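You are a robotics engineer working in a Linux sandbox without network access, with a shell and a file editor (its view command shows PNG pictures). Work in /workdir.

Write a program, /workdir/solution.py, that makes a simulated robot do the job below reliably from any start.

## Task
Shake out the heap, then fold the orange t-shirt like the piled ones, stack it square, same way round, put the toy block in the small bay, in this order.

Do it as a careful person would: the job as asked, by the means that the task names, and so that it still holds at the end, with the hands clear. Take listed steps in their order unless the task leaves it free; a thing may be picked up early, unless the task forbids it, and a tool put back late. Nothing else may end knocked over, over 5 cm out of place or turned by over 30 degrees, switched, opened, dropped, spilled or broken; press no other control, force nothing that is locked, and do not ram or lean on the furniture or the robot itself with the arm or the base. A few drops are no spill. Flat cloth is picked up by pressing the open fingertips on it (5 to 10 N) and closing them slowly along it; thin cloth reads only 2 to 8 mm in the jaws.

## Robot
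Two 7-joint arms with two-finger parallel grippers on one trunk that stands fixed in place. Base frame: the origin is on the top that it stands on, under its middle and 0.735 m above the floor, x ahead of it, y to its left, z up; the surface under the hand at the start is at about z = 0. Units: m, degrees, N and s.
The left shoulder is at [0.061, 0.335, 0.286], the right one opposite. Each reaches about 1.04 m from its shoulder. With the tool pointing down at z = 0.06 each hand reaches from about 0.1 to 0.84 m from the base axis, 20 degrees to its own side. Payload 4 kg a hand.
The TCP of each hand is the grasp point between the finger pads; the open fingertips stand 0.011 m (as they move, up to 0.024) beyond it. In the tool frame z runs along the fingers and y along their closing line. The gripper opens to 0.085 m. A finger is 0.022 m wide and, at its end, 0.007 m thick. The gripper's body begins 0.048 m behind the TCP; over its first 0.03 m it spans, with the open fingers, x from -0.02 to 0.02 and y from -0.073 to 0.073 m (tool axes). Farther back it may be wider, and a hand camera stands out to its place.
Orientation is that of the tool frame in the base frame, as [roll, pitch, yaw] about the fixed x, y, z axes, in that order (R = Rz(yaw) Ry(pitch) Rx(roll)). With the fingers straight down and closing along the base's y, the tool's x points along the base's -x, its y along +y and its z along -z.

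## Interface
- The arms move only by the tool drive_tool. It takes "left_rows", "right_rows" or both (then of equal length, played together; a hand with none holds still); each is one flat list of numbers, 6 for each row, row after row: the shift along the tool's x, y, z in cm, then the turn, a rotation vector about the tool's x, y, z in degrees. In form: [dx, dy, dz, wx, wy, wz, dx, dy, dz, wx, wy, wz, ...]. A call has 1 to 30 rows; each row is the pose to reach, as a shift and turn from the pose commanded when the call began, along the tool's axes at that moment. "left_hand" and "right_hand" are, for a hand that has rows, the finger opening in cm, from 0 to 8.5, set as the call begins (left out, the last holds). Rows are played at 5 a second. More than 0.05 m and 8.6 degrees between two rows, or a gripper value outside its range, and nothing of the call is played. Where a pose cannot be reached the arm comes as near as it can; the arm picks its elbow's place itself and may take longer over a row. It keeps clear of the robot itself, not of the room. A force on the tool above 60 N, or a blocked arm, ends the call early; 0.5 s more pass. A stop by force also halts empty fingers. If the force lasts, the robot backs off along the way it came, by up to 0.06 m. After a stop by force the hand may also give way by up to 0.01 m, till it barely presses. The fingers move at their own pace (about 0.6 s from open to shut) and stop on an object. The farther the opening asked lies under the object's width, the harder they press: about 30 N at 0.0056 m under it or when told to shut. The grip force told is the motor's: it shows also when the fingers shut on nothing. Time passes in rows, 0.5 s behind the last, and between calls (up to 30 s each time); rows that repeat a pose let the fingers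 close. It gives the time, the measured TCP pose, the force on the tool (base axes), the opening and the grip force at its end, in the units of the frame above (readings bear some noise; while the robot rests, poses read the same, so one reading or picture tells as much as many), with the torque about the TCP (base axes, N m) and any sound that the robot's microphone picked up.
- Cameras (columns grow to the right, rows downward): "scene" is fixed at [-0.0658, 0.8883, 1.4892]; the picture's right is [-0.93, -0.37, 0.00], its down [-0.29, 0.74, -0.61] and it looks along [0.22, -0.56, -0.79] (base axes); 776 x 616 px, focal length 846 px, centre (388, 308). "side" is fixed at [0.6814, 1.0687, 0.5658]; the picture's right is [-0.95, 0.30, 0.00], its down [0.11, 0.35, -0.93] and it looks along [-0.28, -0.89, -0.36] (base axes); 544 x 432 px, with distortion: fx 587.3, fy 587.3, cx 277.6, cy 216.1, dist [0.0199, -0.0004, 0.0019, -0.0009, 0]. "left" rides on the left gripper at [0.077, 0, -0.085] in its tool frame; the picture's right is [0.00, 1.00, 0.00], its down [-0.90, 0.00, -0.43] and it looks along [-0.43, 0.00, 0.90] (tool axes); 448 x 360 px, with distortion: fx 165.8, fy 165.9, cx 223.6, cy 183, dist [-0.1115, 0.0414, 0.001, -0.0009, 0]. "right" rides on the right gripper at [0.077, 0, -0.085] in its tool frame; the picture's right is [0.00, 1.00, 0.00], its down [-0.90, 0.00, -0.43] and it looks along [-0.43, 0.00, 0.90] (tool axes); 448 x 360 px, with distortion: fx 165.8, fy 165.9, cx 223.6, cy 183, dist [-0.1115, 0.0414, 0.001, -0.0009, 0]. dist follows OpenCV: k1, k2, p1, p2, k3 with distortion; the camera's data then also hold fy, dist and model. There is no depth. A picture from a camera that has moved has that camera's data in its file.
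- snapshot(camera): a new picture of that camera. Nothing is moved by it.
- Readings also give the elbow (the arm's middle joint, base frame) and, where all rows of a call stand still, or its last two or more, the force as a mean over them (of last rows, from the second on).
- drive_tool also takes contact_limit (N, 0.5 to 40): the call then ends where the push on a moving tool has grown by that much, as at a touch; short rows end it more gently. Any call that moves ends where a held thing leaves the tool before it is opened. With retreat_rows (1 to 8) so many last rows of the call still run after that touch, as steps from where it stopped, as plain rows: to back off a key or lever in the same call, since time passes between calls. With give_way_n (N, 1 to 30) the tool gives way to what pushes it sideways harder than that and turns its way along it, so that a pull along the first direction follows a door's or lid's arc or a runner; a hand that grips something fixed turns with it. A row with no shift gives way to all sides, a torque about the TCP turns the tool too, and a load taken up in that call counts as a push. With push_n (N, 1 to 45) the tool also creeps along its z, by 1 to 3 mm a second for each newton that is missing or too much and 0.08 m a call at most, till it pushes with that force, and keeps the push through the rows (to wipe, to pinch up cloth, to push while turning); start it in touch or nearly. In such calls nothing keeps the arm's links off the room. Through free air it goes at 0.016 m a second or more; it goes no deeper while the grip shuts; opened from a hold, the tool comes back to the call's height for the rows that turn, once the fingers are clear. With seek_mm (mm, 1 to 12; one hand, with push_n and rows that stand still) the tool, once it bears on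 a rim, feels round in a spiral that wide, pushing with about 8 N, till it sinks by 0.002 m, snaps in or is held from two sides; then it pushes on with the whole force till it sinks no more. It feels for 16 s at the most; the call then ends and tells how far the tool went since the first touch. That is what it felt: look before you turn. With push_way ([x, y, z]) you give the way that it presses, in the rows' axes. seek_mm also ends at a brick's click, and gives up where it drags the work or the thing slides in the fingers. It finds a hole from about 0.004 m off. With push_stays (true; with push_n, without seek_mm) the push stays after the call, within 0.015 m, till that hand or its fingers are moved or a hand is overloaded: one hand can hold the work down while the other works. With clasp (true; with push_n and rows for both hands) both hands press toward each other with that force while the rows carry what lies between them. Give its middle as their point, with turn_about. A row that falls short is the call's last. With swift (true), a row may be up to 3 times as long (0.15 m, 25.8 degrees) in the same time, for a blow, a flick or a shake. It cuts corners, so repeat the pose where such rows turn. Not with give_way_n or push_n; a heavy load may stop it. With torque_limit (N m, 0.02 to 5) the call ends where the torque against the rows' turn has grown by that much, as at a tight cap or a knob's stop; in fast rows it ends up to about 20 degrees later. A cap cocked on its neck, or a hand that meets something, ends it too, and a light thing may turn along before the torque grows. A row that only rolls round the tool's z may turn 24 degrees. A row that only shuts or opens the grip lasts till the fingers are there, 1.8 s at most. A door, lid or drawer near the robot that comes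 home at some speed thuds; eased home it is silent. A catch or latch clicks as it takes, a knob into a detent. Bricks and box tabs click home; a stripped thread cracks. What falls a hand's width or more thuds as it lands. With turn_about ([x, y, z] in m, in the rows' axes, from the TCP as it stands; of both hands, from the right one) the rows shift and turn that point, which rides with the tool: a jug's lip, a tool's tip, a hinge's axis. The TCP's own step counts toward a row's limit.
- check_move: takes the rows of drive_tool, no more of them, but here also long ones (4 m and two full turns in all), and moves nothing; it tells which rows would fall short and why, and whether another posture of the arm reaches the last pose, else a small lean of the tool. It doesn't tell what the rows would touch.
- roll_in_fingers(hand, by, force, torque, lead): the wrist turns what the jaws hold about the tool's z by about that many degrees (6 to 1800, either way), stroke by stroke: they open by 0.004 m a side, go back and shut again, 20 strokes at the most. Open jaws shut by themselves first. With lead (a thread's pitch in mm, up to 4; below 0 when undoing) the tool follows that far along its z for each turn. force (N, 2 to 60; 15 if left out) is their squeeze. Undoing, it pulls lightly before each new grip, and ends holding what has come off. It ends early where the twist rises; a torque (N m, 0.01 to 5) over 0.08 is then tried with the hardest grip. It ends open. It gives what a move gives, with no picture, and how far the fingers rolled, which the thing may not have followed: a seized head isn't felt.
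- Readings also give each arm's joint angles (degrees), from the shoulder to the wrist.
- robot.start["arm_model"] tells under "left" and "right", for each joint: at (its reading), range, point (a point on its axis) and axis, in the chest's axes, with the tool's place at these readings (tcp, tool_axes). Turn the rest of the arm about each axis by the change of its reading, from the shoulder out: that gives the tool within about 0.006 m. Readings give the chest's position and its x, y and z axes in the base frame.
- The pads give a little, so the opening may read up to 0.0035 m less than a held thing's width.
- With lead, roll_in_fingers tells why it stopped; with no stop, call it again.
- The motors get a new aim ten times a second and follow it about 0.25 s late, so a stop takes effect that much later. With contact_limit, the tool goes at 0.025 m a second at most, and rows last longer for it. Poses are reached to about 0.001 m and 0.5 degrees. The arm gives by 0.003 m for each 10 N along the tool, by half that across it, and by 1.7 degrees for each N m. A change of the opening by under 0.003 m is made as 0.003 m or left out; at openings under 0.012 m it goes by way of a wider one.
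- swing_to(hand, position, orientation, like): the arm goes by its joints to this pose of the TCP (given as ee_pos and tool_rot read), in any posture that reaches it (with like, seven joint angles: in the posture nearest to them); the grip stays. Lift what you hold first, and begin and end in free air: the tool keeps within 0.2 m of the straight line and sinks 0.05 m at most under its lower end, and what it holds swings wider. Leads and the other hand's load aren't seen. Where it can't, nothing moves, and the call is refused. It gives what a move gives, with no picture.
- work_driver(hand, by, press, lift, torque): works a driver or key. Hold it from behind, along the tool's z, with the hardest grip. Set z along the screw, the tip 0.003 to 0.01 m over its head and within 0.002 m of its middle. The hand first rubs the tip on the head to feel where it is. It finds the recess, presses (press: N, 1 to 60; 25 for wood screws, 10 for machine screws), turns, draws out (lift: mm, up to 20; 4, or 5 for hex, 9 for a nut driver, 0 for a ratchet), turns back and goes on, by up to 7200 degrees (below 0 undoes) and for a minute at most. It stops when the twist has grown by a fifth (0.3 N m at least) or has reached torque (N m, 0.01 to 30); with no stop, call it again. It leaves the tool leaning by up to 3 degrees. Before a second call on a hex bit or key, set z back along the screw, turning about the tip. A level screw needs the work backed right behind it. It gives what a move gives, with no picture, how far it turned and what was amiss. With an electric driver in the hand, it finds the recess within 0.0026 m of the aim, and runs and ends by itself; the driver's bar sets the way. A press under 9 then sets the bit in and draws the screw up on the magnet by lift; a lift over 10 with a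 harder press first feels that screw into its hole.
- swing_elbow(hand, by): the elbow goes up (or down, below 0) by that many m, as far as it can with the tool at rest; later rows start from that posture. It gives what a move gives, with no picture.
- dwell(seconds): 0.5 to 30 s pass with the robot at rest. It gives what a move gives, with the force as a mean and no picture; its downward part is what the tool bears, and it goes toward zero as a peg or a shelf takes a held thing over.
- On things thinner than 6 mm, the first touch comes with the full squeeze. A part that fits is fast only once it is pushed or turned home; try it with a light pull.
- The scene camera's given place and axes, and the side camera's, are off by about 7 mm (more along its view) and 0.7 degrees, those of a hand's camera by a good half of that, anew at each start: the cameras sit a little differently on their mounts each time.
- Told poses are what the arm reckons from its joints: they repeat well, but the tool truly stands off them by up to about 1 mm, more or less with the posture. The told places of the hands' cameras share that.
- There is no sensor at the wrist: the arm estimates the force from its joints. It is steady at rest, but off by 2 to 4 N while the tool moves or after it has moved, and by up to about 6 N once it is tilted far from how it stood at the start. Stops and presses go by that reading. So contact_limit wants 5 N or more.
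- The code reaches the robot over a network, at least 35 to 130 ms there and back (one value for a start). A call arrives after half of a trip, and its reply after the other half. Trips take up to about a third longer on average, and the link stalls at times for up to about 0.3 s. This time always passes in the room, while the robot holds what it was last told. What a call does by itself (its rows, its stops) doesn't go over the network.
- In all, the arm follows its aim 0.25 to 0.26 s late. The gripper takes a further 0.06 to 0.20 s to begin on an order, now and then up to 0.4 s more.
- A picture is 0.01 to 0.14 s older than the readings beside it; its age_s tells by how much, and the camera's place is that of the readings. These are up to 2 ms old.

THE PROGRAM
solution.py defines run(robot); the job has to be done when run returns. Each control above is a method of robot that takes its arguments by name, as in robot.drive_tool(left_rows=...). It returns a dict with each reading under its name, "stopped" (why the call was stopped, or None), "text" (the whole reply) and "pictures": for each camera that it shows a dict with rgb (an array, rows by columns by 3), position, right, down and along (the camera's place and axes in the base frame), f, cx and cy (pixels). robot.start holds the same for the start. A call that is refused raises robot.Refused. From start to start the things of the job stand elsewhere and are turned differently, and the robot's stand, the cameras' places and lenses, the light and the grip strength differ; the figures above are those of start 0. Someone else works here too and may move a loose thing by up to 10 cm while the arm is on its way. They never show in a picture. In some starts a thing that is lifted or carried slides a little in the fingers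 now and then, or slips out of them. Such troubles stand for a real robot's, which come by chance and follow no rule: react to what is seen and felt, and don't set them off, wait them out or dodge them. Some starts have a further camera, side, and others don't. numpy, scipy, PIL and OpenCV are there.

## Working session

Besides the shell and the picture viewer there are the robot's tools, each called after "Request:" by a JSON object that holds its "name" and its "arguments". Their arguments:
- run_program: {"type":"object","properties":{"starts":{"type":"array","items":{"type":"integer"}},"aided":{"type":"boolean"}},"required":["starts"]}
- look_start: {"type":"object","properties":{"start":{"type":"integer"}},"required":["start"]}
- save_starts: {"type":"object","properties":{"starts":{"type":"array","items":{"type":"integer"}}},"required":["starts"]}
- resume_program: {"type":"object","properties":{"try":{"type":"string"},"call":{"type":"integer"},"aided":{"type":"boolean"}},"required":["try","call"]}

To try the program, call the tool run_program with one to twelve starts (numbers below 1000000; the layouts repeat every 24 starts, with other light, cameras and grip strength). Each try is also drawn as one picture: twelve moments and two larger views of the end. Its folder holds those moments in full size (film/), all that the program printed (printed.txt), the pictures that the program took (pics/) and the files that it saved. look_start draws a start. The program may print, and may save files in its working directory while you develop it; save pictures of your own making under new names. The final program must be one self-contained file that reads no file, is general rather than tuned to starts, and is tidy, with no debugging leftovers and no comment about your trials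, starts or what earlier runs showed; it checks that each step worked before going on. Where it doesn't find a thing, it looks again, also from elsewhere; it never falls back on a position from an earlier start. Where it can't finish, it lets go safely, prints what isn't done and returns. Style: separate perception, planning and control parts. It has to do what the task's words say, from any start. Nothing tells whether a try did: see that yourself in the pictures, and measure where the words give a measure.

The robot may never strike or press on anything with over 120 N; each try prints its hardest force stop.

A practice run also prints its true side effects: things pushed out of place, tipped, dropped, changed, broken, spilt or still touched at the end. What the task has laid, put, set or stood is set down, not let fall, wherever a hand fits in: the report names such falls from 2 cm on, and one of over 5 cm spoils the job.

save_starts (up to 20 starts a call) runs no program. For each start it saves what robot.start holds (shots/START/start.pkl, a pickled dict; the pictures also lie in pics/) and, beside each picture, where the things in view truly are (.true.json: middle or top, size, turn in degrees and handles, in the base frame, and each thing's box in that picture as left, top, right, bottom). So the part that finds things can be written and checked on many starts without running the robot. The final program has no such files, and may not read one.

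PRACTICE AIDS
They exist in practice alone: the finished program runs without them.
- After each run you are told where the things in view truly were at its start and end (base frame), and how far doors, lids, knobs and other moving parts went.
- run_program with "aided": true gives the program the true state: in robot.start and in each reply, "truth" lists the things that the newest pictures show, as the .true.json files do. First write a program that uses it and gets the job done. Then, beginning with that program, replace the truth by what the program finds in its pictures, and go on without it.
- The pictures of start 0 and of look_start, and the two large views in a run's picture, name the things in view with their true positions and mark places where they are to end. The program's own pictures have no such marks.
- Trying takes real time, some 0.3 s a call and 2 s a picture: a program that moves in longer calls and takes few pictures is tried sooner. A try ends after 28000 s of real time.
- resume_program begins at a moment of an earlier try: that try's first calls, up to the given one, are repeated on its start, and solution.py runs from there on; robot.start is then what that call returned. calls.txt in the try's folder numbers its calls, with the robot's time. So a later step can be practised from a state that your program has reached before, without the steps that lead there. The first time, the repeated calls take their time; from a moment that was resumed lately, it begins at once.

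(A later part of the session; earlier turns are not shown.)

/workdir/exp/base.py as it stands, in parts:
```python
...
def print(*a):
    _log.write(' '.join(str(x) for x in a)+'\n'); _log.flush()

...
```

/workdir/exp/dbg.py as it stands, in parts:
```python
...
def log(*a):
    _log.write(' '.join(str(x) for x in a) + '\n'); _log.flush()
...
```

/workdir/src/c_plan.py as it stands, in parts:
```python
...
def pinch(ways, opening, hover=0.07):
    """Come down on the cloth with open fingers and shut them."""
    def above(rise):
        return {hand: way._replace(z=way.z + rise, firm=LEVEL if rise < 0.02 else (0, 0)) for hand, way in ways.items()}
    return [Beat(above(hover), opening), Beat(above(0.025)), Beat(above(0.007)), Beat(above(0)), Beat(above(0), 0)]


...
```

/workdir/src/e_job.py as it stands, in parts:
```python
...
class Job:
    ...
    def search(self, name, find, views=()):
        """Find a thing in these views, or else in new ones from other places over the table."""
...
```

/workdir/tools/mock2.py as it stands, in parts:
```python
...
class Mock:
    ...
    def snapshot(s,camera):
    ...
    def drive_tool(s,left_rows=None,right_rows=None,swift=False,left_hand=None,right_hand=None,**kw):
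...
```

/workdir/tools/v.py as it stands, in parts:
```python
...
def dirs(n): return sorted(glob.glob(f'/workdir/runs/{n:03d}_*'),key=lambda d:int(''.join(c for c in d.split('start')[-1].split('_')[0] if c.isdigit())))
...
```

```bash
cd /workdir; ls runs | sed 's/_start.*//' | sort | uniq -c | tr '\n' ' '; echo; for k in 871 952 1045 1097; do echo "== $k"; grep -E '^(=|SETB|CRASH|   REFUSED|  MOVED|  truth|tune)|strain|^     \?|Error|File' runs/014_start$k/log.txt | cut -c1-330; done
```

```text
      1 003       2 004       2 005       8 006       6 007       6 008      12 009      12 010      12 014 
== 871
  truth [0.48, 0.159, 0.032] [[0.435, 0.093, 0.001], [0.473, 0.155, 0.001], [0.588, 0.137, 0.001], [0.386, 0.163, 0.001]] [0.55, 0.211, 0.005] 0.21 0.111
tune {'flap_press': 0.006, 'flap_tilt': 0, 'creases': {1: (0.085, 0.087), -1: (0.082, 0.068)}, 'side_slack': 0.016, 'half_over': 0.006, 'carry_land': 0.01, 'carry_lean': 15, 'carry_stroke': ((0, 0), (0.002, 0), (0.02, 0.012), (0.03, 0.05))}
sv strain 0.2
sv strain 0.0
= survey None wall [0.747 0.138] 44.5 side -0.123 block [0.023 0.139] 65.0 0.036 x 0.036 pile [ 0.566 -0.292] 50.2 0.212 x 0.174 tray [ 0.551 -0.313] -131.6 0.360 x 0.249 laid [0.536 0.241] 42.0 pile true [ 0.563 -0.292] 50.0 pile err [ 0.001 -0.002] 0.2 bay err [0.006 0.005] cpu 8.2
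= is_spread False cpu 0.0
heap strain 0.1
heap strain 14.1
     ? 3:l.near 0.009 l.az 0.015 | 4:l.az 0.015 | 10:l.shelf 0.010 | 11:l.j7 0.010 | 17:l.j2 0.009 | 19:l.j2 0.009 | 22:l.az 0.017 | 23:l.az 0.010 | 24:l.shelf 0.012 | 25:l.shelf 0.012 | 26:l.az 0.010
SETBACK shake_out stopped in row 6 (left hand): the held thing left the tool; the commanded pose is now the measured one
s1 strain 1.4
  truth [0.574, 0.018, 0.033] [[0.56, -0.072, 0.002], [0.474, 0.032, 0.019], [0.526, -0.004, 0.061], [0.543, 0.051, 0.001]] [0.555, -0.032, 0.026] 0.16 0.104
CRASH Traceback (most recent call last):
  File "solution.py", line 1304, in run
  File "solution.py", line 1209, in run
  File "solution.py", line 1020, in persist
  File "solution.py", line 1282, in outer
  File "solution.py", line 386, in cuff
ValueError: zero-size array to reduction operation maximum which has no identity
== 952
  truth [0.645, 0.215, 0.032] [[0.565, 0.215, 0.001], [0.638, 0.219, 0.001], [0.688, 0.114, 0.001], [0.594, 0.295, 0.001]] [0.727, 0.188, 0.005] 0.2 0.111
tune {'flap_press': 0.006, 'flap_tilt': 0, 'creases': {1: (0.085, 0.087), -1: (0.082, 0.068)}, 'side_slack': 0.016, 'half_over': 0.006, 'carry_land': 0.01, 'carry_lean': 15, 'carry_stroke': ((0, 0), (0.002, 0), (0.02, 0.012), (0.03, 0.05))}
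sv strain 0.0
sv strain 0.0
= survey None wall [0.89  0.081] 0.4 side -0.419 block [0.378 0.567] 81.9 0.033 x 0.040 pile [ 0.384 -0.19 ] 19.7 0.211 x 0.175 tray [ 0.36  -0.202] -162.2 0.360 x 0.249 laid [0.581 0.416] 48.0 pile true [ 0.384 -0.187] 19.0 pile err [-0.001 -0.003] 0.7 bay err [ 0.004 -0.002] cpu 7.9
= is_spread False cpu 0.0
heap strain 0.0
heap strain 0.9
= shake_out None cpu 0.4
s1 strain 0.0
  truth [0.429, 0.292, 0.008] [[0.471, 0.517, 0.003], [0.68, 0.302, 0.002], [0.529, 0.099, 0.001], [0.202, 0.36, 0.008]] [0.419, 0.307, 0.006] 0.68 0.029
= is_spread True [0.577 0.419] 43.0 w 0.311 len 0.292 [0.363 0.22 ] 48.3 [-0.303  0.228] [-0.253 -0.218] cpu 0.1
= is_open False [0.577 0.418] 43.0 w 0.311 len 0.292 [0.363 0.219] 48.1 [-0.303  0.228] [-0.253 -0.217] cpu 0.0
flap strain 0.1
= open_collar None cpu 0.1
s2 strain 0.0
  truth [0.331, 0.223, 0.006] [[0.285, 0.465, 0.007], [0.565, 0.331, 0.013], [0.466, 0.012, 0.013], [0.152, 0.315, 0.003]] [0.243, 0.107, 0.003] 0.81 0.037
= is_open False [0.445 0.399] 62.7 w 0.312 len 0.363 [0.279 0.076] 52.0 [-0.226  0.231] [-0.313 -0.206] cpu 0.1
SETBACK open_collar the shoulder seam is not in sight
s2 strain 0.6
= is_open False [0.429 0.404] 63.7 w 0.310 len 0.354 [0.272 0.087] 49.5 [-0.223  0.218] [-0.312 -0.216] cpu 0.1
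SETBACK open_collar the shoulder seam is not in sight
s2 strain 0.3
= is_open False [0.429 0.405] 63.8 w 0.309 len 0.355 [0.273 0.086] 49.3 [-0.223  0.218] [-0.313 -0.214] cpu 0.1
== 1045
  truth [0.646, -0.011, 0.032] [[0.568, 0.003, 0.001], [0.64, -0.006, 0.001], [0.672, -0.118, 0.001], [0.61, 0.077, 0.001]] [0.723, -0.051, 0.005] 0.2 0.111
tune {'flap_press': 0.0075, 'flap_tilt': 0, 'creases': {1: (0.08, 0.082), -1: (0.078, 0.066)}, 'side_slack': 0.016, 'half_over': 0.006, 'carry_land': 0.01, 'carry_lean': 15, 'carry_stroke': ((0, 0), (0.002, 0), (0.02, 0.012), (0.03, 0.05))}
sv strain 0.0
sv strain 0.1
= survey None wall [ 0.873 -0.182] -0.5 side -0.683 block [0.383 0.247] 71.6 0.032 x 0.035 pile [ 0.392 -0.474] -15.5 0.206 x 0.168 tray [ 0.368 -0.47 ] 162.6 0.348 x 0.237 laid [ 0.622 -0.165] -30.0 pile true [ 0.401 -0.48 ] -17.0 pile err [-0.011  0.003] 1.5 bay err [0.003 0.001] cpu 7.9
= is_spread False cpu 0.0
heap strain 0.0
heap strain 0.5
= shake_out None cpu 0.4
s1 strain 0.0
  truth [0.446, -0.07, 0.008] [[0.681, -0.037, 0.002], [0.531, -0.274, 0.002], [0.289, -0.184, 0.001], [0.48, 0.163, 0.006]] [0.462, -0.061, 0.007] 0.65 0.036
= is_spread True [ 0.6  -0.16] -32.9 w 0.301 len 0.277 [ 0.368 -0.01 ] -25.3 [-0.286  0.222] [-0.233 -0.218] cpu 0.1
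= is_open False [ 0.601 -0.161] -32.9 w 0.302 len 0.278 [ 0.367 -0.01 ] -25.3 [-0.286  0.222] [-0.234 -0.218] cpu 0.0
flap strain 0.0
= open_collar None cpu 0.1
s2 strain 0.1
  truth [0.284, 0.009, 0.01] [[0.455, -0.052, 0.004], [0.293, -0.14, 0.008], [0.221, -0.136, 0.028], [0.377, 0.205, 0.011]] [0.192, 0.08, 0.002] 0.56 0.045
= is_open False [ 0.408 -0.09 ] -40.8 w 0.266 len 0.269 [0.205 0.085] -32.5 [-0.221  0.218] [-0.209 -0.141] cpu 0.1
SETBACK open_collar the shoulder seam is not in sight
s2 strain 0.2
= is_open False [ 0.394 -0.1  ] -44.0 w 0.281 len 0.270 [0.2   0.087] -31.9 [-0.227  0.224] [-0.211 -0.129] cpu 0.1
SETBACK open_collar the shoulder seam is not in sight
s2 strain 0.2
= is_open False [ 0.392 -0.101] -45.7 w 0.278 len 0.271 [0.203 0.093] -34.1 [-0.233  0.219] [-0.212 -0.127] cpu 0.1
== 1097
  truth [0.63, 0.015, 0.032] [[0.556, -0.015, 0.001], [0.622, 0.016, 0.001], [0.709, -0.062, 0.001], [0.553, 0.07, 0.001]] [0.716, 0.021, 0.005] 0.21 0.111
tune {'flap_press': 0.006, 'flap_tilt': 0, 'creases': {1: (0.082, 0.082), -1: (0.082, 0.073)}, 'side_slack': 0.016, 'half_over': 0.006, 'carry_land': 0.01, 'carry_lean': 15, 'carry_stroke': ((0, 0), (0.002, 0), (0.02, 0.012), (0.03, 0.05))}
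sv strain 0.0
sv strain 0.2
= survey None wall [ 0.828 -0.201] 0.6 side -0.741 block [0.34  0.236] 2.5 0.034 x 0.035 pile [ 0.336 -0.567] -1.7 0.205 x 0.169 tray [ 0.31  -0.568] 176.4 0.351 x 0.242 laid [0.55  0.058] 36.0 pile true [ 0.345 -0.562] -2.0 pile err [-0.008 -0.005] 0.3 bay err [ 0.001 -0.005] cpu 8.0
= is_spread False cpu 0.0
heap strain 0.1
heap strain 0.7
= shake_out None cpu 0.4
s1 strain 0.1
  truth [0.376, -0.02, 0.007] [[0.416, 0.166, 0.002], [0.625, -0.047, 0.002], [0.446, -0.237, 0.003], [0.17, 0.091, 0.006]] [0.365, -0.01, 0.006] 0.69 0.028
= is_spread True [0.525 0.081] 38.0 w 0.313 len 0.283 [ 0.303 -0.093] 36.9 [-0.271  0.243] [-0.266 -0.214] cpu 0.1
= is_open False [0.525 0.081] 37.9 w 0.315 len 0.282 [ 0.303 -0.092] 36.9 [-0.271  0.243] [-0.265 -0.214] cpu 0.0
flap strain 0.2
= open_collar None cpu 0.2
s2 strain 0.8
  truth [0.226, -0.094, 0.007] [[0.17, 0.117, 0.011], [0.433, 0.025, 0.01], [0.363, -0.291, 0.013], [0.069, 0.007, 0.003]] [0.131, -0.207, 0.002] 0.76 0.036
= is_open False [0.344 0.064] 59.7 w 0.300 len 0.341 [ 0.172 -0.231] 55.5 [-0.221  0.223] [-0.291 -0.206] cpu 0.1
SETBACK open_collar the shoulder seam is not in sight
s2 strain 0.0
= is_open False [0.295 0.071] 58.0 w 0.324 len 0.319 [ 0.126 -0.2  ] 44.4 [-0.218  0.168] [-0.269 -0.258] cpu 0.1
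SETBACK open_collar the shoulder seam is not in sight
s2 strain 1.1
= is_open False [0.319 0.055] 68.0 w 0.298 len 0.334 [ 0.194 -0.255] 58.3 [-0.221  0.203] [-0.295 -0.176] cpu 0.1
```

```bash
cd /workdir && cat tools/stages.py tools/v.py
```

```text
"""python -m tools.stages RUN tags [starts]: overhead views of the shirt at the tagged looks."""
from tools.s import *
S=mod()
def fused(d,tag,size=0.56,res=0.002,z=0.005,heading=None,centre=None):
    P=[pk(f) for f in sorted(glob.glob(f'{d}/{tag}_left.pkl')+glob.glob(f'{d}/{tag}_right.pkl'))]
    if not P: return None
    V=[S.View(p,0.03) for p in P]
    if centre is None:
        m=S.find_cloth(V,S.TABLE_GRID,z); centre=S.TABLE_GRID.points[m].mean(0) if m is not None else np.mean([p['position'][:2] for p in P],0)
    if heading is None: heading=S.heading_of(P[0]['position']-P[1]['position'])-90 if len(P)>1 else 0
    size=np.broadcast_to(size,2)
    g=S.Grid(S.Box(centre,heading,*size),res); X=np.dstack([g.points,np.full(g.points.shape[:2],z)]); out=np.zeros(X.shape); best=np.full(X.shape[:2],9.)
    for v in V:
        u,w=v.project(X); im=cv2.remap(v.camera['rgb'].astype(np.float32),u,w,cv2.INTER_CUBIC)*np.median(v.image/(v.camera['rgb']+4.),axis=(0,1))
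        dist=np.linalg.norm(X-v.position,axis=2)+(cv2.remap(v.clear,u,w,cv2.INTER_LINEAR)<0.99)-0.15*(v is V[-1]); k=dist<best; out[k]=im[k]; best=np.minimum(best,dist)
    return np.ascontiguousarray(np.clip(out*235,0,255).astype(np.uint8)[::-1,::-1,::-1])
if __name__=='__main__':
    run=int(sys.argv[1]); tags=sys.argv[2].split(','); res=float(sys.argv[3]); cols=int(sys.argv[4]); only=sys.argv[5:]
    ims=[];lab=[]
    for t in tags:
        for d in dirs(run):
            n=d.split('start')[-1]
            if only and n not in only: continue
            small=t[:2] in ('s4','s5','he')
            o=fused(d,t,0.34 if small else 0.54,res*(0.34/0.54 if small else 1),z=0.06 if t[:2]=='s5' else 0.015 if t[:2]=='s4' else 0.005)
            if o is not None: ims.append(o); lab.append(n+' '+t)
    cv2.imwrite('out/a.png',mont(ims,cols,1.0,lab))
import sys,glob,os; sys.path.insert(0,'/workdir/tools')
from geo import *
def pk(f): return pickle.load(open(f,'rb'))
def dirs(n): return sorted(glob.glob(f'/workdir/runs/{n:03d}_*'),key=lambda d:int(''.join(c for c in d.split('start')[-1].split('_')[0] if c.isdigit())))
def rgb(p,size=None,g=1.5):
    o=np.clip(p['rgb'][:,:,::-1]*float(g),0,255).astype(np.uint8)
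    return cv2.resize(o,size,interpolation=cv2.INTER_CUBIC if size[0]>o.shape[1] else cv2.INTER_AREA) if size else o
```

```bash
cd /workdir && python -m tools.stages 14 s1,s2 0.002 6 && for k in 911 922 952 983 991 1009 1045 1077 1097 1106 1142; do echo "== $k $(grep -m1 '^tune' runs/014_start$k/log.txt | cut -c1-50)"; grep -E '^(= is_open|SETB|  truth)' runs/014_start$k/log.txt | sed -n 2,6p | cut -c1-200; done
```

```text
== 911 tune {'flap_press': 0.0075, 'flap_tilt': 0, 'creas
  truth [0.467, 0.301, 0.008] [[0.536, 0.527, 0.005], [0.696, 0.288, 0.002], [0.527, 0.098, 0.001], [0.256, 0.406, 0.01]] [0.465, 0.322, 0.006] 0.65 0.028
= is_open False [0.617 0.391] 33.4 w 0.309 len 0.262 [0.399 0.247] 40.0 [-0.285  0.222] [-0.231 -0.214] cpu 0.0
  truth [0.39, 0.249, 0.004] [[0.475, 0.5, 0.007], [0.663, 0.25, 0.002], [0.444, 0.01, 0.013], [0.193, 0.373, 0.004]] [0.246, 0.158, 0.006] 0.93 0.036
= is_open True [0.569 0.371] 36.2 w 0.311 len 0.379 [0.264 0.148] 33.1 [-0.301  0.225] [-0.301 -0.226] cpu 0.1
  truth [0.413, 0.223, 0.007] [[0.567, 0.368, 0.014], [0.662, 0.264, 0.002], [0.448, 0.015, 0.012], [0.334, 0.165, 0.02]] [0.247, 0.156, 0.006] 0.67 0.036
== 922 tune {'flap_press': 0.005, 'flap_tilt': 6, 'crease
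  truth [0.444, 0.228, 0.007] [[0.434, 0.463, 0.002], [0.687, 0.283, 0.006], [0.55, 0.044, 0.001], [0.207, 0.267, 0.01]] [0.434, 0.244, 0.006] 0.67 0.028
= is_open False [0.559 0.375] 54.8 w 0.311 len 0.281 [0.397 0.145] 57.9 [-0.287  0.236] [-0.263 -0.205] cpu 0.0
  truth [0.403, 0.162, 0.004] [[0.407, 0.427, 0.002], [0.663, 0.245, 0.006], [0.527, -0.038, 0.014], [0.173, 0.228, 0.003]] [0.294, 0.017, 0.002] 0.93 0.027
= is_open True [0.535 0.339] 54.5 w 0.309 len 0.400 [0.302 0.013] 52.5 [-0.302  0.234] [-0.304 -0.221] cpu 0.1
  truth [0.428, 0.144, 0.006] [[0.515, 0.343, 0.016], [0.657, 0.252, 0.008], [0.527, -0.038, 0.014], [0.398, 0.052, 0.013]] [0.305, 0.013, 0.002] 0.7 0.029
== 952 tune {'flap_press': 0.006, 'flap_tilt': 0, 'crease
  truth [0.429, 0.292, 0.008] [[0.471, 0.517, 0.003], [0.68, 0.302, 0.002], [0.529, 0.099, 0.001], [0.202, 0.36, 0.008]] [0.419, 0.307, 0.006] 0.68 0.029
= is_open False [0.577 0.418] 43.0 w 0.311 len 0.292 [0.363 0.219] 48.1 [-0.303  0.228] [-0.253 -0.217] cpu 0.0
  truth [0.331, 0.223, 0.006] [[0.285, 0.465, 0.007], [0.565, 0.331, 0.013], [0.466, 0.012, 0.013], [0.152, 0.315, 0.003]] [0.243, 0.107, 0.003] 0.81 0.037
= is_open False [0.445 0.399] 62.7 w 0.312 len 0.363 [0.279 0.076] 52.0 [-0.226  0.231] [-0.313 -0.206] cpu 0.1
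SETBACK open_collar the shoulder seam is not in sight
== 983 tune {'flap_press': 0.0075, 'flap_tilt': 0, 'creas
  truth [0.429, 0.324, 0.009] [[0.47, 0.56, 0.002], [0.651, 0.322, 0.002], [0.512, 0.121, 0.001], [0.206, 0.409, 0.005]] [0.425, 0.342, 0.006] 0.67 0.033
= is_open False [0.567 0.437] 41.5 w 0.319 len 0.275 [0.361 0.256] 47.2 [-0.286  0.23 ] [-0.253 -0.227] cpu 0.0
  truth [0.366, 0.263, 0.004] [[0.428, 0.523, 0.003], [0.614, 0.293, 0.002], [0.438, 0.017, 0.012], [0.145, 0.36, 0.018]] [0.233, 0.146, 0.002] 0.94 0.028
= is_open True [0.53  0.409] 43.2 w 0.316 len 0.402 [0.237 0.134] 34.2 [-0.302  0.229] [-0.327 -0.235] cpu 0.1
SETBACK fold_side a hand fell short of its path
== 991 tune {'flap_press': 0.005, 'flap_tilt': 6, 'crease
  truth [0.367, 0.124, 0.008] [[0.359, 0.309, 0.002], [0.608, 0.169, 0.002], [0.491, -0.055, 0.001], [0.136, 0.156, 0.007]] [0.357, 0.143, 0.006] 0.66 0.029
= is_open False [0.484 0.271] 51.8 w 0.318 len 0.281 [0.311 0.051] 57.9 [-0.287  0.224] [-0.255 -0.217] cpu 0.0
  truth [0.317, 0.065, 0.004] [[0.32, 0.284, 0.002], [0.575, 0.153, 0.003], [0.446, -0.14, 0.01], [0.086, 0.12, 0.003]] [0.215, -0.08, 0.002] 0.93 0.028
= is_open True [0.446 0.249] 54.2 w 0.318 len 0.400 [ 0.212 -0.075] 53.0 [-0.31   0.223] [-0.304 -0.233] cpu 0.1
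  truth [0.344, 0.045, 0.007] [[0.406, 0.222, 0.008], [0.567, 0.159, 0.006], [0.445, -0.138, 0.01], [0.318, -0.066, 0.016]] [0.212, -0.075, 0.002] 0.66 0.037
== 1009 tune {'flap_press': 0.006, 'flap_tilt': 0, 'crease
  truth [0.469, 0.136, 0.007] [[0.569, 0.29, 0.002], [0.696, 0.028, 0.003], [0.45, -0.076, 0.004], [0.31, 0.309, 0.003]] [0.478, 0.158, 0.006] 0.65 0.029
= is_open False [0.637 0.183] 18.0 w 0.307 len 0.270 [0.38  0.099] 21.7 [-0.267  0.233] [-0.247 -0.198] cpu 0.0
  truth [0.386, 0.107, 0.004] [[0.552, 0.304, 0.002], [0.647, 0.022, 0.006], [0.37, -0.131, 0.017], [0.235, 0.294, 0.007]] [0.212, 0.056, 0.003] 0.94 0.029
= is_open True [0.596 0.175] 18.2 w 0.306 len 0.398 [0.218 0.051] 16.1 [-0.308  0.233] [-0.305 -0.22 ] cpu 0.1
  truth [0.394, 0.077, 0.006] [[0.588, 0.149, 0.017], [0.644, 0.027, 0.006], [0.367, -0.13, 0.017], [0.298, 0.02, 0.008]] [0.21, 0.059, 0.002] 0.68 0.028
== 1045 tune {'flap_press': 0.0075, 'flap_tilt': 0, 'creas
  truth [0.446, -0.07, 0.008] [[0.681, -0.037, 0.002], [0.531, -0.274, 0.002], [0.289, -0.184, 0.001], [0.48, 0.163, 0.006]] [0.462, -0.061, 0.007] 0.65 0.036
= is_open False [ 0.601 -0.161] -32.9 w 0.302 len 0.278 [ 0.367 -0.01 ] -25.3 [-0.286  0.222] [-0.234 -0.218] cpu 0.0
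  truth [0.284, 0.009, 0.01] [[0.455, -0.052, 0.004], [0.293, -0.14, 0.008], [0.221, -0.136, 0.028], [0.377, 0.205, 0.011]] [0.192, 0.08, 0.002] 0.56 0.045
= is_open False [ 0.408 -0.09 ] -40.8 w 0.266 len 0.269 [0.205 0.085] -32.5 [-0.221  0.218] [-0.209 -0.141] cpu 0.1
SETBACK open_collar the shoulder seam is not in sight
== 1077 tune {'flap_press': 0.005, 'flap_tilt': 6, 'crease
  truth [0.452, 0.159, 0.007] [[0.532, 0.332, 0.001], [0.688, 0.08, 0.006], [0.466, -0.063, 0.001], [0.265, 0.303, 0.01]] [0.457, 0.182, 0.006] 0.66 0.028
= is_open False [0.628 0.231] 23.3 w 0.315 len 0.276 [0.375 0.121] 27.9 [-0.303  0.228] [-0.254 -0.209] cpu 0.0
  truth [0.388, 0.133, 0.004] [[0.504, 0.33, 0.002], [0.656, 0.08, 0.006], [0.396, -0.111, 0.016], [0.221, 0.294, 0.003]] [0.227, 0.064, 0.002] 0.94 0.027
= is_open True [0.594 0.227] 25.0 w 0.313 len 0.392 [0.239 0.062] 23.0 [-0.314  0.233] [-0.309 -0.229] cpu 0.1
  truth [0.402, 0.098, 0.006] [[0.57, 0.198, 0.028], [0.649, 0.082, 0.006], [0.391, -0.106, 0.015], [0.328, 0.015, 0.008]] [0.23, 0.052, 0.002] 0.66 0.032
== 1097 tune {'flap_press': 0.006, 'flap_tilt': 0, 'crease
  truth [0.376, -0.02, 0.007] [[0.416, 0.166, 0.002], [0.625, -0.047, 0.002], [0.446, -0.237, 0.003], [0.17, 0.091, 0.006]] [0.365, -0.01, 0.006] 0.69 0.028
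= is_open False [0.525 0.081] 37.9 w 0.315 len 0.282 [ 0.303 -0.092] 36.9 [-0.271  0.243] [-0.265 -0.214] cpu 0.0
  truth [0.226, -0.094, 0.007] [[0.17, 0.117, 0.011], [0.433, 0.025, 0.01], [0.363, -0.291, 0.013], [0.069, 0.007, 0.003]] [0.131, -0.207, 0.002] 0.76 0.036
= is_open False [0.344 0.064] 59.7 w 0.300 len 0.341 [ 0.172 -0.231] 55.5 [-0.221  0.223] [-0.291 -0.206] cpu 0.1
SETBACK open_collar the shoulder seam is not in sight
== 1106 tune {'flap_press': 0.0075, 'flap_tilt': 0, 'creas
  truth [0.455, 0.074, 0.008] [[0.549, 0.29, 0.002], [0.697, 0.021, 0.004], [0.484, -0.134, 0.008], [0.252, 0.208, 0.002]] [0.455, 0.098, 0.006] 0.67 0.03
= is_open False [0.618 0.163] 29.2 w 0.318 len 0.278 [0.376 0.027] 35.2 [-0.294  0.233] [-0.252 -0.21 ] cpu 0.0
  truth [0.391, 0.039, 0.004] [[0.503, 0.28, 0.002], [0.663, 0.016, 0.003], [0.425, -0.196, 0.007], [0.198, 0.191, 0.012]] [0.234, -0.052, 0.002] 0.95 0.028
= is_open True [0.579 0.155] 31.0 w 0.315 len 0.394 [ 0.242 -0.048] 28.6 [-0.304  0.237] [-0.308 -0.228] cpu 0.1
  truth [0.407, 0.014, 0.006] [[0.568, 0.167, 0.012], [0.659, 0.019, 0.005], [0.422, -0.196, 0.005], [0.347, -0.063, 0.008]] [0.234, -0.048, 0.002] 0.71 0.027
== 1142 tune {'flap_press': 0.005, 'flap_tilt': 6, 'crease
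  truth [0.449, 0.141, 0.007] [[0.523, 0.306, 0.002], [0.686, 0.066, 0.007], [0.459, -0.074, 0.001], [0.273, 0.291, 0.006]] [0.453, 0.161, 0.006] 0.66 0.028
= is_open False [0.619 0.213] 26.0 w 0.313 len 0.278 [0.369 0.091] 28.6 [-0.266  0.24 ] [-0.266 -0.204] cpu 0.0
  truth [0.382, 0.106, 0.004] [[0.504, 0.302, 0.004], [0.651, 0.056, 0.007], [0.392, -0.143, 0.013], [0.207, 0.271, 0.003]] [0.22, 0.029, 0.004] 0.94 0.026
= is_open True [0.584 0.201] 26.7 w 0.311 len 0.401 [0.226 0.021] 25.3 [-0.305  0.246] [-0.312 -0.226] cpu 0.1
  truth [0.397, 0.075, 0.006] [[0.573, 0.181, 0.011], [0.648, 0.063, 0.007], [0.39, -0.14, 0.013], [0.316, -0.007, 0.005]] [0.221, 0.029, 0.002] 0.68 0.025
```

View /workdir/out/a.png

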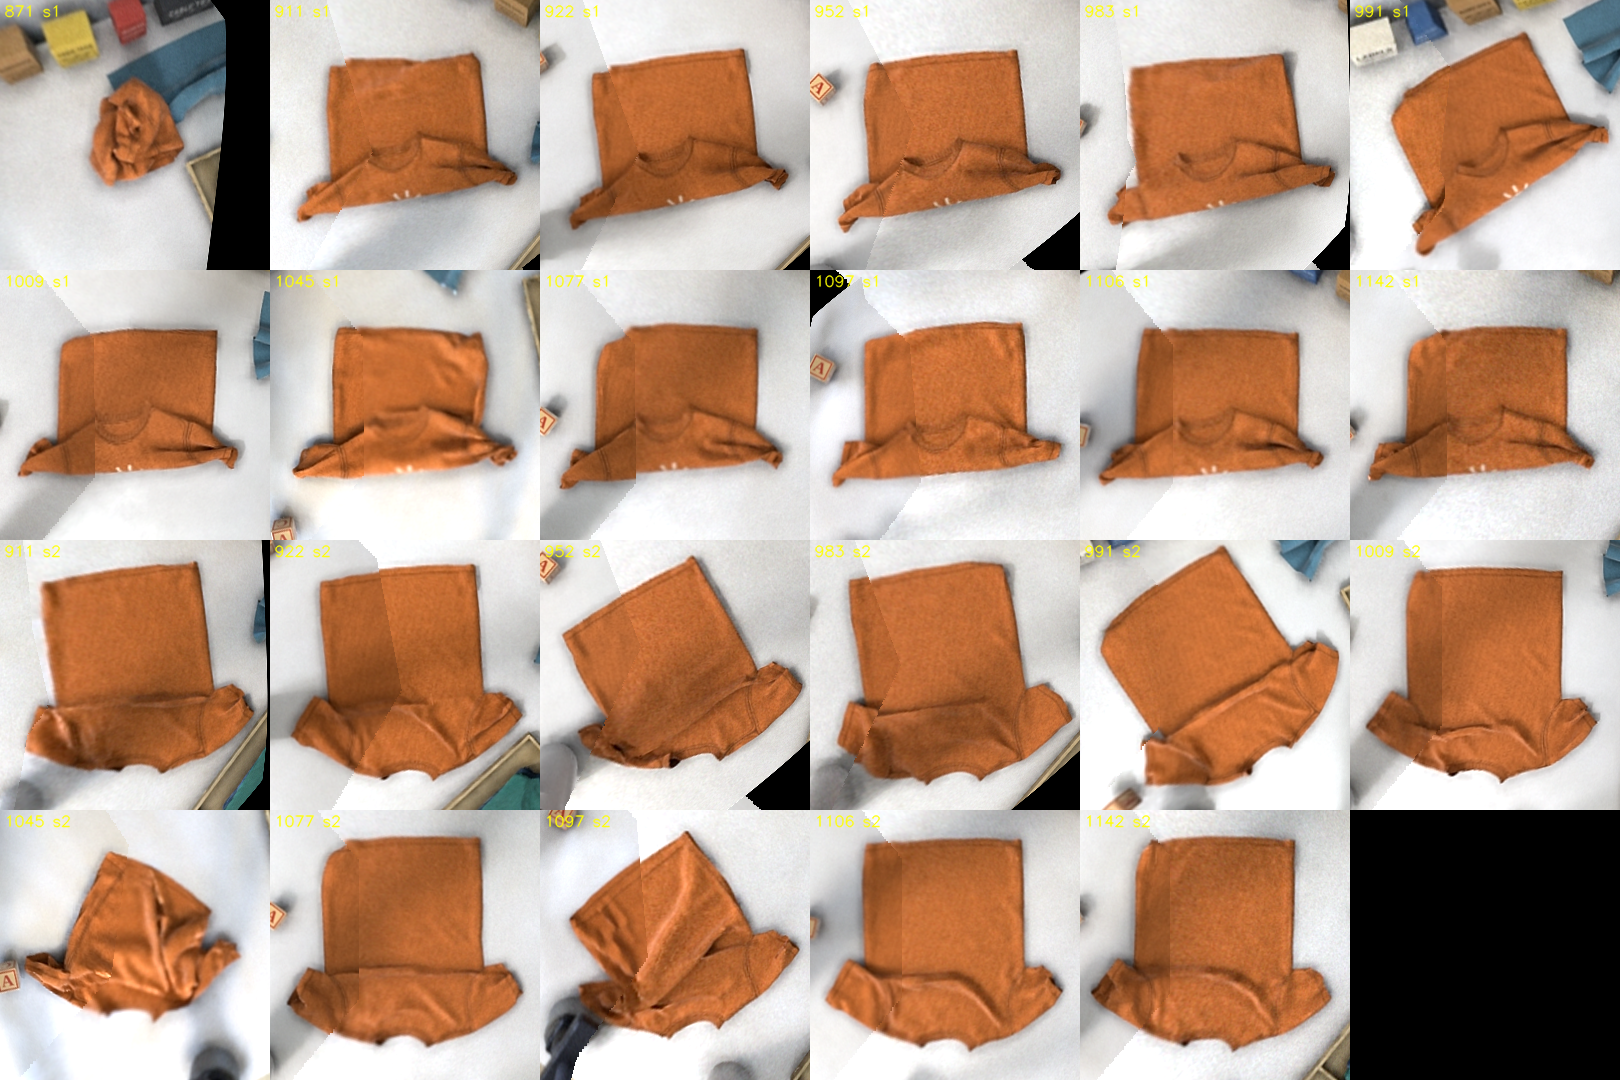

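```bash
cd /workdir && cat > tools/flap.py <<'E'
"""python -m tools.flap RUN...: readings at the collar pinch."""
from tools.s import *
import re
for run in map(int,sys.argv[1:]):
  for d in dirs(run):
    L=open(d+'/log.txt').read().split('\n'); tune=[l for l in L if l.startswith('tune')]
    i=[k for k,l in enumerate(L) if l.startswith('flap strain')]
    if not i: continue
    i=i[0]; j=[k for k,l in enumerate(L) if k>i and l.startswith(('=','SETB'))][0]
    out=[]
    for k in range(i,j):
        if re.search(r"_hand': 0(\.0)?[,}]",L[k]):
            row=[]
            for h in (1,2):
                m=re.match(r'\s+([lr]) (\[.*?\]) (\[.*?\]) w (\S+)',L[k+h]); row.append('%s z%.1f f%.0f w%.1f'%(m[1],1000*eval(m[2])[2]-24,eval(m[3])[2],1000*float(m[4])))
            out.append(' '.join(row))
    T=[l for l in L[j:] if l.startswith('  truth')][:1]; T0=[l for l in L[:i] if l.startswith('  truth')][-1:]
    mv=''
    if T:
        a,b=[np.array(eval(re.search(r'\[\[.*\]\]',t[0])[0]))[:2,:2] for t in (T0,T)]; mv='hem moved %s open %s'%((np.linalg.norm(a-b,axis=1)*1000).round(),T[0].split()[-2])
    t=eval(tune[0][5:]) if tune else {}
    print(d.split('/')[-1][:13].ljust(13),t.get('flap_press'),t.get('flap_tilt'),' | '.join(out),mv)
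E
python -m tools.flap 9 10 14; sed -n '/^def open_collar/,/^def fold_side/p' src_010/c_plan.py; grep -n TUNE src_010/c_plan.py | head -3
```

```text
def open_collar(shirt, crease, seams):
    """Turn back the shoulders, which lie folded over the crease onto the shirt's back."""
    grips = {hand: seams[hand] - TUNE["flap_in"] * crease.axes[0] for hand in HANDS}
    ends = {hand: shirt.at(0.012 - SHOULDER_LENGTH - TUNE["flap_drag"],
                           shirt.local(crease.at(*crease.local(grips[hand]) * (-1, 1)))[1]) for hand in HANDS}
    rise = {hand: 0.3 * np.linalg.norm(ends[hand] - grips[hand]) for hand in HANDS}
    return [turn_over(grips, ends, headings, TUNE["flap_press"], 0.005, rise, TUNE["flap_stroke"], end_lean=10, opening=0.04)
            for headings in crosswise(shirt.heading)]


def fold_side(shirt, sign, hem_reach, cuff):
256:TUNE = dict(flap_half=0.11, flap_drag=0.03, flap_press=0.006, flap_in=0.006,
271:    grips = {hand: seams[hand] - TUNE["flap_in"] * crease.axes[0] for hand in HANDS}
272:    ends = {hand: shirt.at(0.012 - SHOULDER_LENGTH - TUNE["flap_drag"],Traceback (most recent call last):
  File "<frozen runpy>", line 203, in _run_module_as_main
  File "<frozen runpy>", line 88, in _run_code
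  File "/workdir/tools/flap.py", line 9, in <module>
    i=i[0]; j=[k for k,l in enumerate(L) if k>i and l.startswith(('=','SETB'))][0]
              ~~~~~~~~~~~~~~~~~~~~~~~~~~~~~~~~~~~~~~~~~~~~~~~~~~~~~~~~~~~~~~~~~^^^
IndexError: list index out of range
```

```bash
cd /workdir && sed -i "s/j=\[k for k,l in enumerate(L) if k>i and l.startswith(('=','SETB'))\]\[0\]/j=([k for k,l in enumerate(L) if k>i and (l.startswith(('=','SETB')) or ' strain' in l)]+[len(L)-3])[0]/" tools/flap.py && python -m tools.flap 8 9 10 14 2>&1 | cut -c1-220
```

```text
009_start15   0.006 None l z6.1 f0 w2.4 r z8.1 f-0 w2.1 hem moved [15. 14.] open 0.92
009_start24   0.006 None l z6.8 f3 w1.9 r z5.7 f1 w2.4 hem moved [33. 25.] open 0.93
009_start49   0.006 None l z5.6 f2 w0.0 r z7.5 f-1 w0.0 hem moved [1. 3.] open 0.66
009_start80   0.006 None l z6.9 f2 w1.6 r z6.2 f1 w2.0 hem moved [38. 39.] open 0.94
009_start99   0.006 None l z6.2 f0 w2.0 r z7.4 f-0 w0.0 hem moved [6. 8.] open 0.81
009_start133  0.006 None l z5.9 f2 w0.0 r z5.9 f1 w0.0 hem moved [0. 0.] open 0.68
009_start156  0.006 None l z7.6 f-0 w0.0 r z5.8 f-0 w0.0 hem moved [0. 0.] open 0.67
009_start235  0.006 None l z6.4 f1 w2.0 r z5.9 f1 w2.0 hem moved [23. 29.] open 0.93
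009_start245  0.006 None l z6.3 f-0 w0.0 r z7.4 f-0 w0.0 hem moved [1. 1.] open 0.66
009_start284  0.006 None l z6.3 f4 w2.0 r z6.2 f2 w2.0 hem moved [47. 35.] open 0.94
010_start288  0.006 None l z7.3 f4 w2.7 r z6.6 f1 w2.7 hem moved [53. 45.] open 0.93
010_start313  0.006 None l z7.6 f4 w3.2 r z6.4 f-1 w2.9 hem moved [180. 109.] open 0.85
010_start338  0.006 None l z6.2 f2 w2.5 r z5.9 f1 w3.2 hem moved [26. 66.] open 0.95
010_start367  0.006 None l z7.4 f1 w2.0 r z6.4 f2 w2.5 hem moved [12. 58.] open 0.93
010_start393  0.006 None l z7.4 f5 w3.6 r z5.6 f1 w2.7 hem moved [74. 60.] open 0.94
010_start431  0.006 None l z7.2 f4 w2.8 r z5.6 f3 w2.3 hem moved [50. 42.] open 0.94
010_start449  0.006 None l z6.6 f3 w2.5 r z6.3 f4 w2.5 hem moved [46. 48.] open 0.94
010_start466  0.006 None l z7.8 f2 w2.4 r z5.7 f0 w2.4 hem moved [44. 42.] open 0.94
010_start485  0.006 None l z7.9 f3 w2.8 r z7.1 f2 w2.4 hem moved [46. 52.] open 0.94
010_start516  0.006 None l z7.6 f2 w2.5 r z6.8 f2 w2.0 hem moved [59. 49.] open 0.94
010_start548  0.006 None l z7.5 f4 w2.9 r z5.9 f1 w2.3 hem moved [41. 55.] open 0.94
010_start573  0.006 None l z7.2 f3 w2.3 r z6.0 f-0 w2.3 hem moved [24. 43.] open 0.94
014_start911  0.0075 0 l z8.5 f3 w2.3 r z9.8 f3 w2.0 hem moved [67. 50.] open 0.93
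014_start922  0.005 6 l z5.9 f4 w3.6 r z7.1 f-2 w2.6 hem moved [45. 45.] open 0.93
014_start952  0.006 0 l z9.0 f4 w2.8 r z7.0 f1 w2.3 hem moved [193. 119.] open 0.81
014_start983  0.0075 0 l z8.4 f2 w2.5 r z9.2 f1 w2.5 hem moved [56. 47.] open 0.94
014_start991  0.005 6 l z8.0 f2 w3.6 r z5.9 f1 w3.1 hem moved [46. 37.] open 0.93
014_start1009 0.006 0 l z5.9 f1 w2.3 r z6.0 f2 w2.3 hem moved [22. 49.] open 0.94
014_start1045 0.0075 0 l z8.0 f3 w2.7 r z7.5 f0 w3.2 hem moved [226. 273.] open 0.56
014_start1077 0.005 6 l z5.5 f4 w3.2 r z5.7 f2 w2.8 hem moved [28. 32.] open 0.94
014_start1097 0.006 0 l z7.3 f1 w3.6 r z6.4 f2 w2.8 hem moved [251. 205.] open 0.76
014_start1106 0.0075 0 l z7.7 f1 w2.0 r z7.8 f-1 w2.3 hem moved [47. 34.] open 0.95
014_start1142 0.005 6 l z6.3 f1 w3.6 r z5.8 f3 w2.7 hem moved [19. 36.] open 0.94
```

```bash
cd /workdir && cat tools/grips.py; cat runs/014_start1045/calls.txt | cut -c1-150 | sed -n 15,40p; sed -n '/^flap strain/,/^= open_collar/p' runs/014_start1045/log.txt | cut -c1-200
```

```text
"""python -m tools.grips RUN...: openings and forces at each pinch"""
import sys,re,glob
from tools.v import dirs
for run in map(int,sys.argv[1:]):
  for d in dirs(run):
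    L=open(d+'/log.txt').read().split('\n'); tag='';out=[]
    for k,l in enumerate(L):
        if ' strain ' in l: tag=l.split()[0]
        if re.search(r"_hand': 0[,}]",l) and 'drive_tool' in l:
            def w(j):
                r=[]
                for q in L[j+1:j+3]:
                    m=re.search(r'\] \[(.*?)\] w (\S+) (\S+)',q); r.append((float(m.group(2))*1000,float(m.group(1).split(',')[2])))
                return r
            nxt=next((j for j in range(k+1,len(L)) if 'drive_tool' in L[j]),k); a,b=w(k),w(nxt)
            out.append('%s %.1f/%.1f>%.1f/%.1f(%d,%d)'%(tag[:2],a[0][0],a[1][0],b[0][0],b[1][0],a[0][1],a[1][1]))
    print(d.split('start')[-1].rjust(4),' '.join(out))
15 39.7 s drive_tool
16 43.2 s drive_tool
17 46.6 s drive_tool
18 52.7 s drive_tool
19 56.9 s drive_tool
20 58.5 s drive_tool
21 60.1 s swing_elbow
22 62.5 s drive_tool
23 62.6 s snapshot
24 62.8 s snapshot
25 65.8 s drive_tool
26 68.6 s drive_tool
27 71.4 s drive_tool
28 72.6 s drive_tool
29 75.7 s drive_tool
30 78.5 s drive_tool
31 81.1 s drive_tool
32 83.7 s drive_tool
33 86.4 s drive_tool
34 86.5 s snapshot
35 86.6 s snapshot
36 87.9 s drive_tool
37 88.7 s drive_tool
38 90.6 s drive_tool
39 90.7 s snapshot
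40 90.8 s snapshot
flap strain 0.0
     l 59:-3,-6 58:-2,-4 58:-2,-3 57:-1,-1 57:0,0 57:0,0 57:0,0 57:0,0 57:0,0* 57:-4,2 57:-2,1 57:1,0 57:4,-2 57:6,-3 57:0,1 57:0,1 57:0,1 57:0,1 57:0,1
     r -84:3,6 -49:2,4 -13:2,3 21:1,1 57:0,0 57:0,0 57:0,0 57:0,0 57:0,0* 57:-4,2 57:-2,1 57:1,0 57:4,-2 57:6,-3 57:9,-5 57:9,-5 57:9,-5 57:9,-5 57:9,-5
   #25 drive_tool 11 {'left_hand': 4.0, 'right_hand': 4.0} t 65.8 real 3 None
      l [0.5127, 0.0402, 0.2625] [0.1, 0.0, 0.8] w 0.0405 0.1 [ 38  34  16  70 -14  79 -81]
      r [0.4142, -0.1671, 0.2623] [0.6, 2.3, 0.0] w 0.0405 0.0 [ 38  11  19 104  -8  62 -71]
   #26 drive_tool 11 {'left_hand': 4.0, 'right_hand': 4.0} t 68.6 real 4 None
      l [0.4932, 0.0582, 0.169] [-0.1, -1.2, 1.4] w 0.0405 0.1 [ 40  35  16  85 -13  62 -79]
      r [0.4127, -0.1516, 0.1691] [1.0, 0.8, 0.7] w 0.0405 0.0 [ 32  20   8 110  -6  49 -10]
   #27 drive_tool 11 {'left_hand': 4.0, 'right_hand': 4.0} t 71.4 real 7 None
      l [0.4775, 0.0715, 0.0307] [0.6, -2.1, 2.5] w 0.0405 0.2 [ 40  45  14  97 -15  40 -76]
      r [0.411, -0.1404, 0.0312] [-0.1, 1.9, 0.5] w 0.0405 0.1 [ 26  37  -3 116   4  27  25]
   #28 drive_tool 1 {'left_hand': 0, 'right_hand': 0} t 72.6 real 16 None
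      l [0.4775, 0.0713, 0.032] [1.9, -1.1, 2.8] w 0.0027 28.8 [ 41  45  14  97 -15  40 -76]
      r [0.411, -0.1404, 0.0315] [0.0, 2.2, 0.5] w 0.0032 28.4 [ 26  37  -3 116   4  27  25]
   #29 drive_tool 12 {} t 75.7 real 34 None
      l [0.3051, 0.1602, 0.031] [1.2, 0.3, 3.7] w 0.0027 28.6 [ 43  32  10 134 -17  15 -75]
      r [0.1822, -0.0212, 0.0307] [1.4, 1.2, 2.0] w 0.0032 29.0 [ 83  35   8 126  14  22 -33]
   #30 drive_tool 5 {'left_hand': 2.0, 'right_hand': 2.0} t 78.5 real 28 None
      l [0.2729, 0.1773, 0.079] [0.4, 0.1, -2.5] w 0.0195 0.0 [ 50  20  17 138 -13  22 -79]
      r [0.1511, -0.006, 0.0783] [0.4, 2.4, -2.5] w 0.02 0.0 [ 88  28   6 123  12  33 -35]
= open_collar None cpu 0.1
```

```bash
cd /workdir && cp -r src src_014 && cat > solution.py <<'E'
import numpy as np, pickle
from scipy.spatial.transform import Rotation
def run(robot):
    r = robot.start
    def move(d, n=2):
        nonlocal r
        k = {}
        for h in ('left', 'right'):
            R = Rotation.from_euler('xyz', r[h + '_tool_rot'], degrees=True).as_matrix()
            k[h + '_rows'] = np.concatenate([np.r_[100 * (np.array(d) @ R) * (i + 1) / n, 0, 0, 0] for i in range(n)]).tolist()
        r = robot.drive_tool(**k); print(r['left_grip_width'], r['right_grip_width'], r['left_contact_force'], r['right_contact_force'])
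    def snap(tag):
        for c in ('left', 'right', 'scene', 'side'):
            try: p = robot.snapshot(camera=c)
            except robot.Refused: continue
            pickle.dump(p['pictures'][c], open(f'{tag}_{c}.pkl', 'wb'))
            print([t for t in (p.get('truth') or []) if 'orange' in t['name']][:1])
    snap('a'); move((0, 0, 0.025)); snap('b'); move((0, 0, 0.035)); snap('c')
E
```

```text
(no output)
```

Request:
{"name": "resume_program", "arguments": {"try": "014_start1045", "call": 28, "aided": true}}

```text
start 1045: the program ran to its end; ended at 76 s after 14 calls; force stops 0; side effects: child tee is still touched; picture: runs/015_start1045/film.png
truly, at the start (base frame, m): orange t-shirt middle [0.646, -0.011, 0.032], its own corners (two of the hem, then the upper outer ends) [[0.568, 0.003, 0.001], [0.64, -0.006, 0.001], [0.672, -0.118, 0.001], [0.61, 0.077, 0.001]], the middle of its top edge [0.723, -0.051, 0.005], 20% lying open; toy block middle [0.389, 0.256, 0.02], turned -108.0 degrees; small bay top [0.238, -0.431, 0.005], turned -108.0 degrees; folded teal t-shirt middle [0.401, -0.48, 0.036], turned -107.0 degrees; folded blue t-shirt middle [0.407, -0.49, 0.015], turned -109.0 degrees; memory tray middle [0.37, -0.473, 0.009], turned -108.0 degrees; blue towel middle [0.727, -0.467, 0.01], its own corners [[0.596, -0.651, 0.001], [0.817, -0.69, 0.001], [0.802, -0.239, 0.001], [0.628, -0.277, 0.001]], 59% lying open
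truly, at the end (base frame, m): orange t-shirt middle [0.452, -0.072, 0.024], its own corners (two of the hem, then the upper outer ends) [[0.671, -0.05, 0.011], [0.507, -0.276, 0.002], [0.306, -0.18, 0.001], [0.525, 0.123, 0.02]], the middle of its top edge [0.464, -0.061, 0.069], 57% lying open; toy block middle [0.389, 0.256, 0.02], turned -108.0 degrees; small bay top [0.238, -0.431, 0.005], turned -108.0 degrees; folded teal t-shirt middle [0.401, -0.48, 0.036], turned -107.0 degrees; memory tray middle [0.37, -0.473, 0.009], turned -108.0 degrees; folded blue t-shirt middle [0.407, -0.49, 0.015], turned -109.0 degrees; packet of labels middle [0.871, 0.131, 0.025], turned -93.0 degrees; packet of paper clips middle [0.875, 0.023, 0.021], turned -87.0 degrees; packet of rubber bands middle [0.879, -0.091, 0.03], turned -90.0 degrees
 0.62, 'neck': [0.464, -0.061, 0.031]}]
[{'name': 'orange t-shirt', 'centre': [0.448, -0.07, 0.012], 'corners': [[0.494, 0.175, 0.002], [0.28, -0.214, 0.012], [0.52, -0.284, 0.007], [0.678, -0.04, 0.003]], 'top_z': 0.05, 'own_corners': [[0.678, -0.04, 0.003], [0.523, -0.275, 0.002], [0.29, -0.183, 0.001], [0.5, 0.15, 0.009]], 'lies_open': 0.62, 'neck': [0.464, -0.061, 0.031]}]
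[{'name': 'orange t-shirt', 'centre': [0.448, -0.07, 0.012], 'corners': [[0.494, 0.175, 0.002], [0.279, -0.208, 0.011], [0.52, -0.284, 0.007], [0.678, -0.04, 0.003]], 'top_z': 0.05, 'own_corners': [[0.678, -0.04, 0.003], [0.523, -0.275, 0.002], [0.29, -0.183, 0.001], [0.5, 0.15, 0.009]], 'lies_open': 0.62, 'neck': [0.464, -0.061, 0.031]}]
[{'name': 'orange t-shirt', 'centre': [0.448, -0.07, 0.012], 'corners': [[0.494, 0.175, 0.002], [0.28, -0.214, 0.012], [0.52, -0.284, 0.007], [0.678, -0.04, 0.003]], 'top_z': 0.05, 'own_corners': [[0.678, -0.04, 0.003], [0.523, -0.275, 0.002], [0.29, -0.183, 0.001], [0.5, 0.15, 0.009]], 'lies_open': 0.62, 'neck': [0.464, -0.061, 0.031]}]
0.0027 0.0032 [1.0, 0.0, -2.4] [-0.2, 1.8, -1.4]
[{'name': 'orange t-shirt', 'centre': [0.452, -0.072, 0.024], 'corners': [[0.521, 0.146, 0.014], [0.295, -0.206, 0.008], [0.503, -0.284, 0.007], [0.674, -0.048, 0.002]], 'top_z': 0.085, 'own_corners': [[0.671, -0.05, 0.011], [0.507, -0.276, 0.002], [0.306, -0.18, 0.001], [0.525, 0.123, 0.021]], 'lies_open': 0.57, 'neck': [0.465, -0.061, 0.069]}]
[{'name': 'orange t-shirt', 'centre': [0.452, -0.072, 0.024], 'corners': [[0.521, 0.146, 0.014], [0.295, -0.206, 0.008], [0.503, -0.284, 0.007], [0.674, -0.048, 0.002]], 'top_z': 0.085, 'own_corners': [[0.671, -0.05, 0.011], [0.507, -0.276, 0.002], [0.306, -0.18, 0.001], [0.525, 0.123, 0.021]], 'lies_open': 0.57, 'neck': [0.464, -0.061, 0.069]}]
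[{'name': 'orange t-shirt', 'centre': [0.452, -0.072, 0.024], 'corners': [[0.521, 0.146, 0.014], [0.294, -0.206, 0.007], [0.503, -0.284, 0.007], [0.674, -0.048, 0.002]], 'top_z': 0.085, 'own_corners': [[0.671, -0.05, 0.011], [0.507, -0.276, 0.002], [0.306, -0.18, 0.001], [0.525, 0.123, 0.02]], 'lies_open': 0.57, 'neck': [0.464, -0.061, 0.069]}]
[{'name': 'orange t-shirt', 'centre': [0.452, -0.072, 0.024], 'corners': [[0.521, 0.146, 0.014], [0.295, -0.206, 0.008], [0.503, -0.284, 0.007], [0.674, -0.048, 0.002]], 'top_z': 0.085, 'own_corners': [[0.671, -0.05, 0.011], [0.507, -0.276, 0.002], [0.306, -0.18, 0.001], [0.525, 0.123, 0.02]], 'lies_open': 0.57, 'neck': [0.464, -0.061, 0.069]}]
```

```bash
cd /workdir && python - <<E
from tools.s import *
d='runs/015_start1045'
rows=[]
for t in 'abc':
    rows.append(np.hstack([rgb(pk(f'{d}/{t}_{c}.pkl'),(540,434),1.3) for c in ('left','right','side') if os.path.exists(f'{d}/{t}_{c}.pkl')]))
cv2.imwrite('out/a.png',np.vstack(rows))
E
```

```text
(no output)
```

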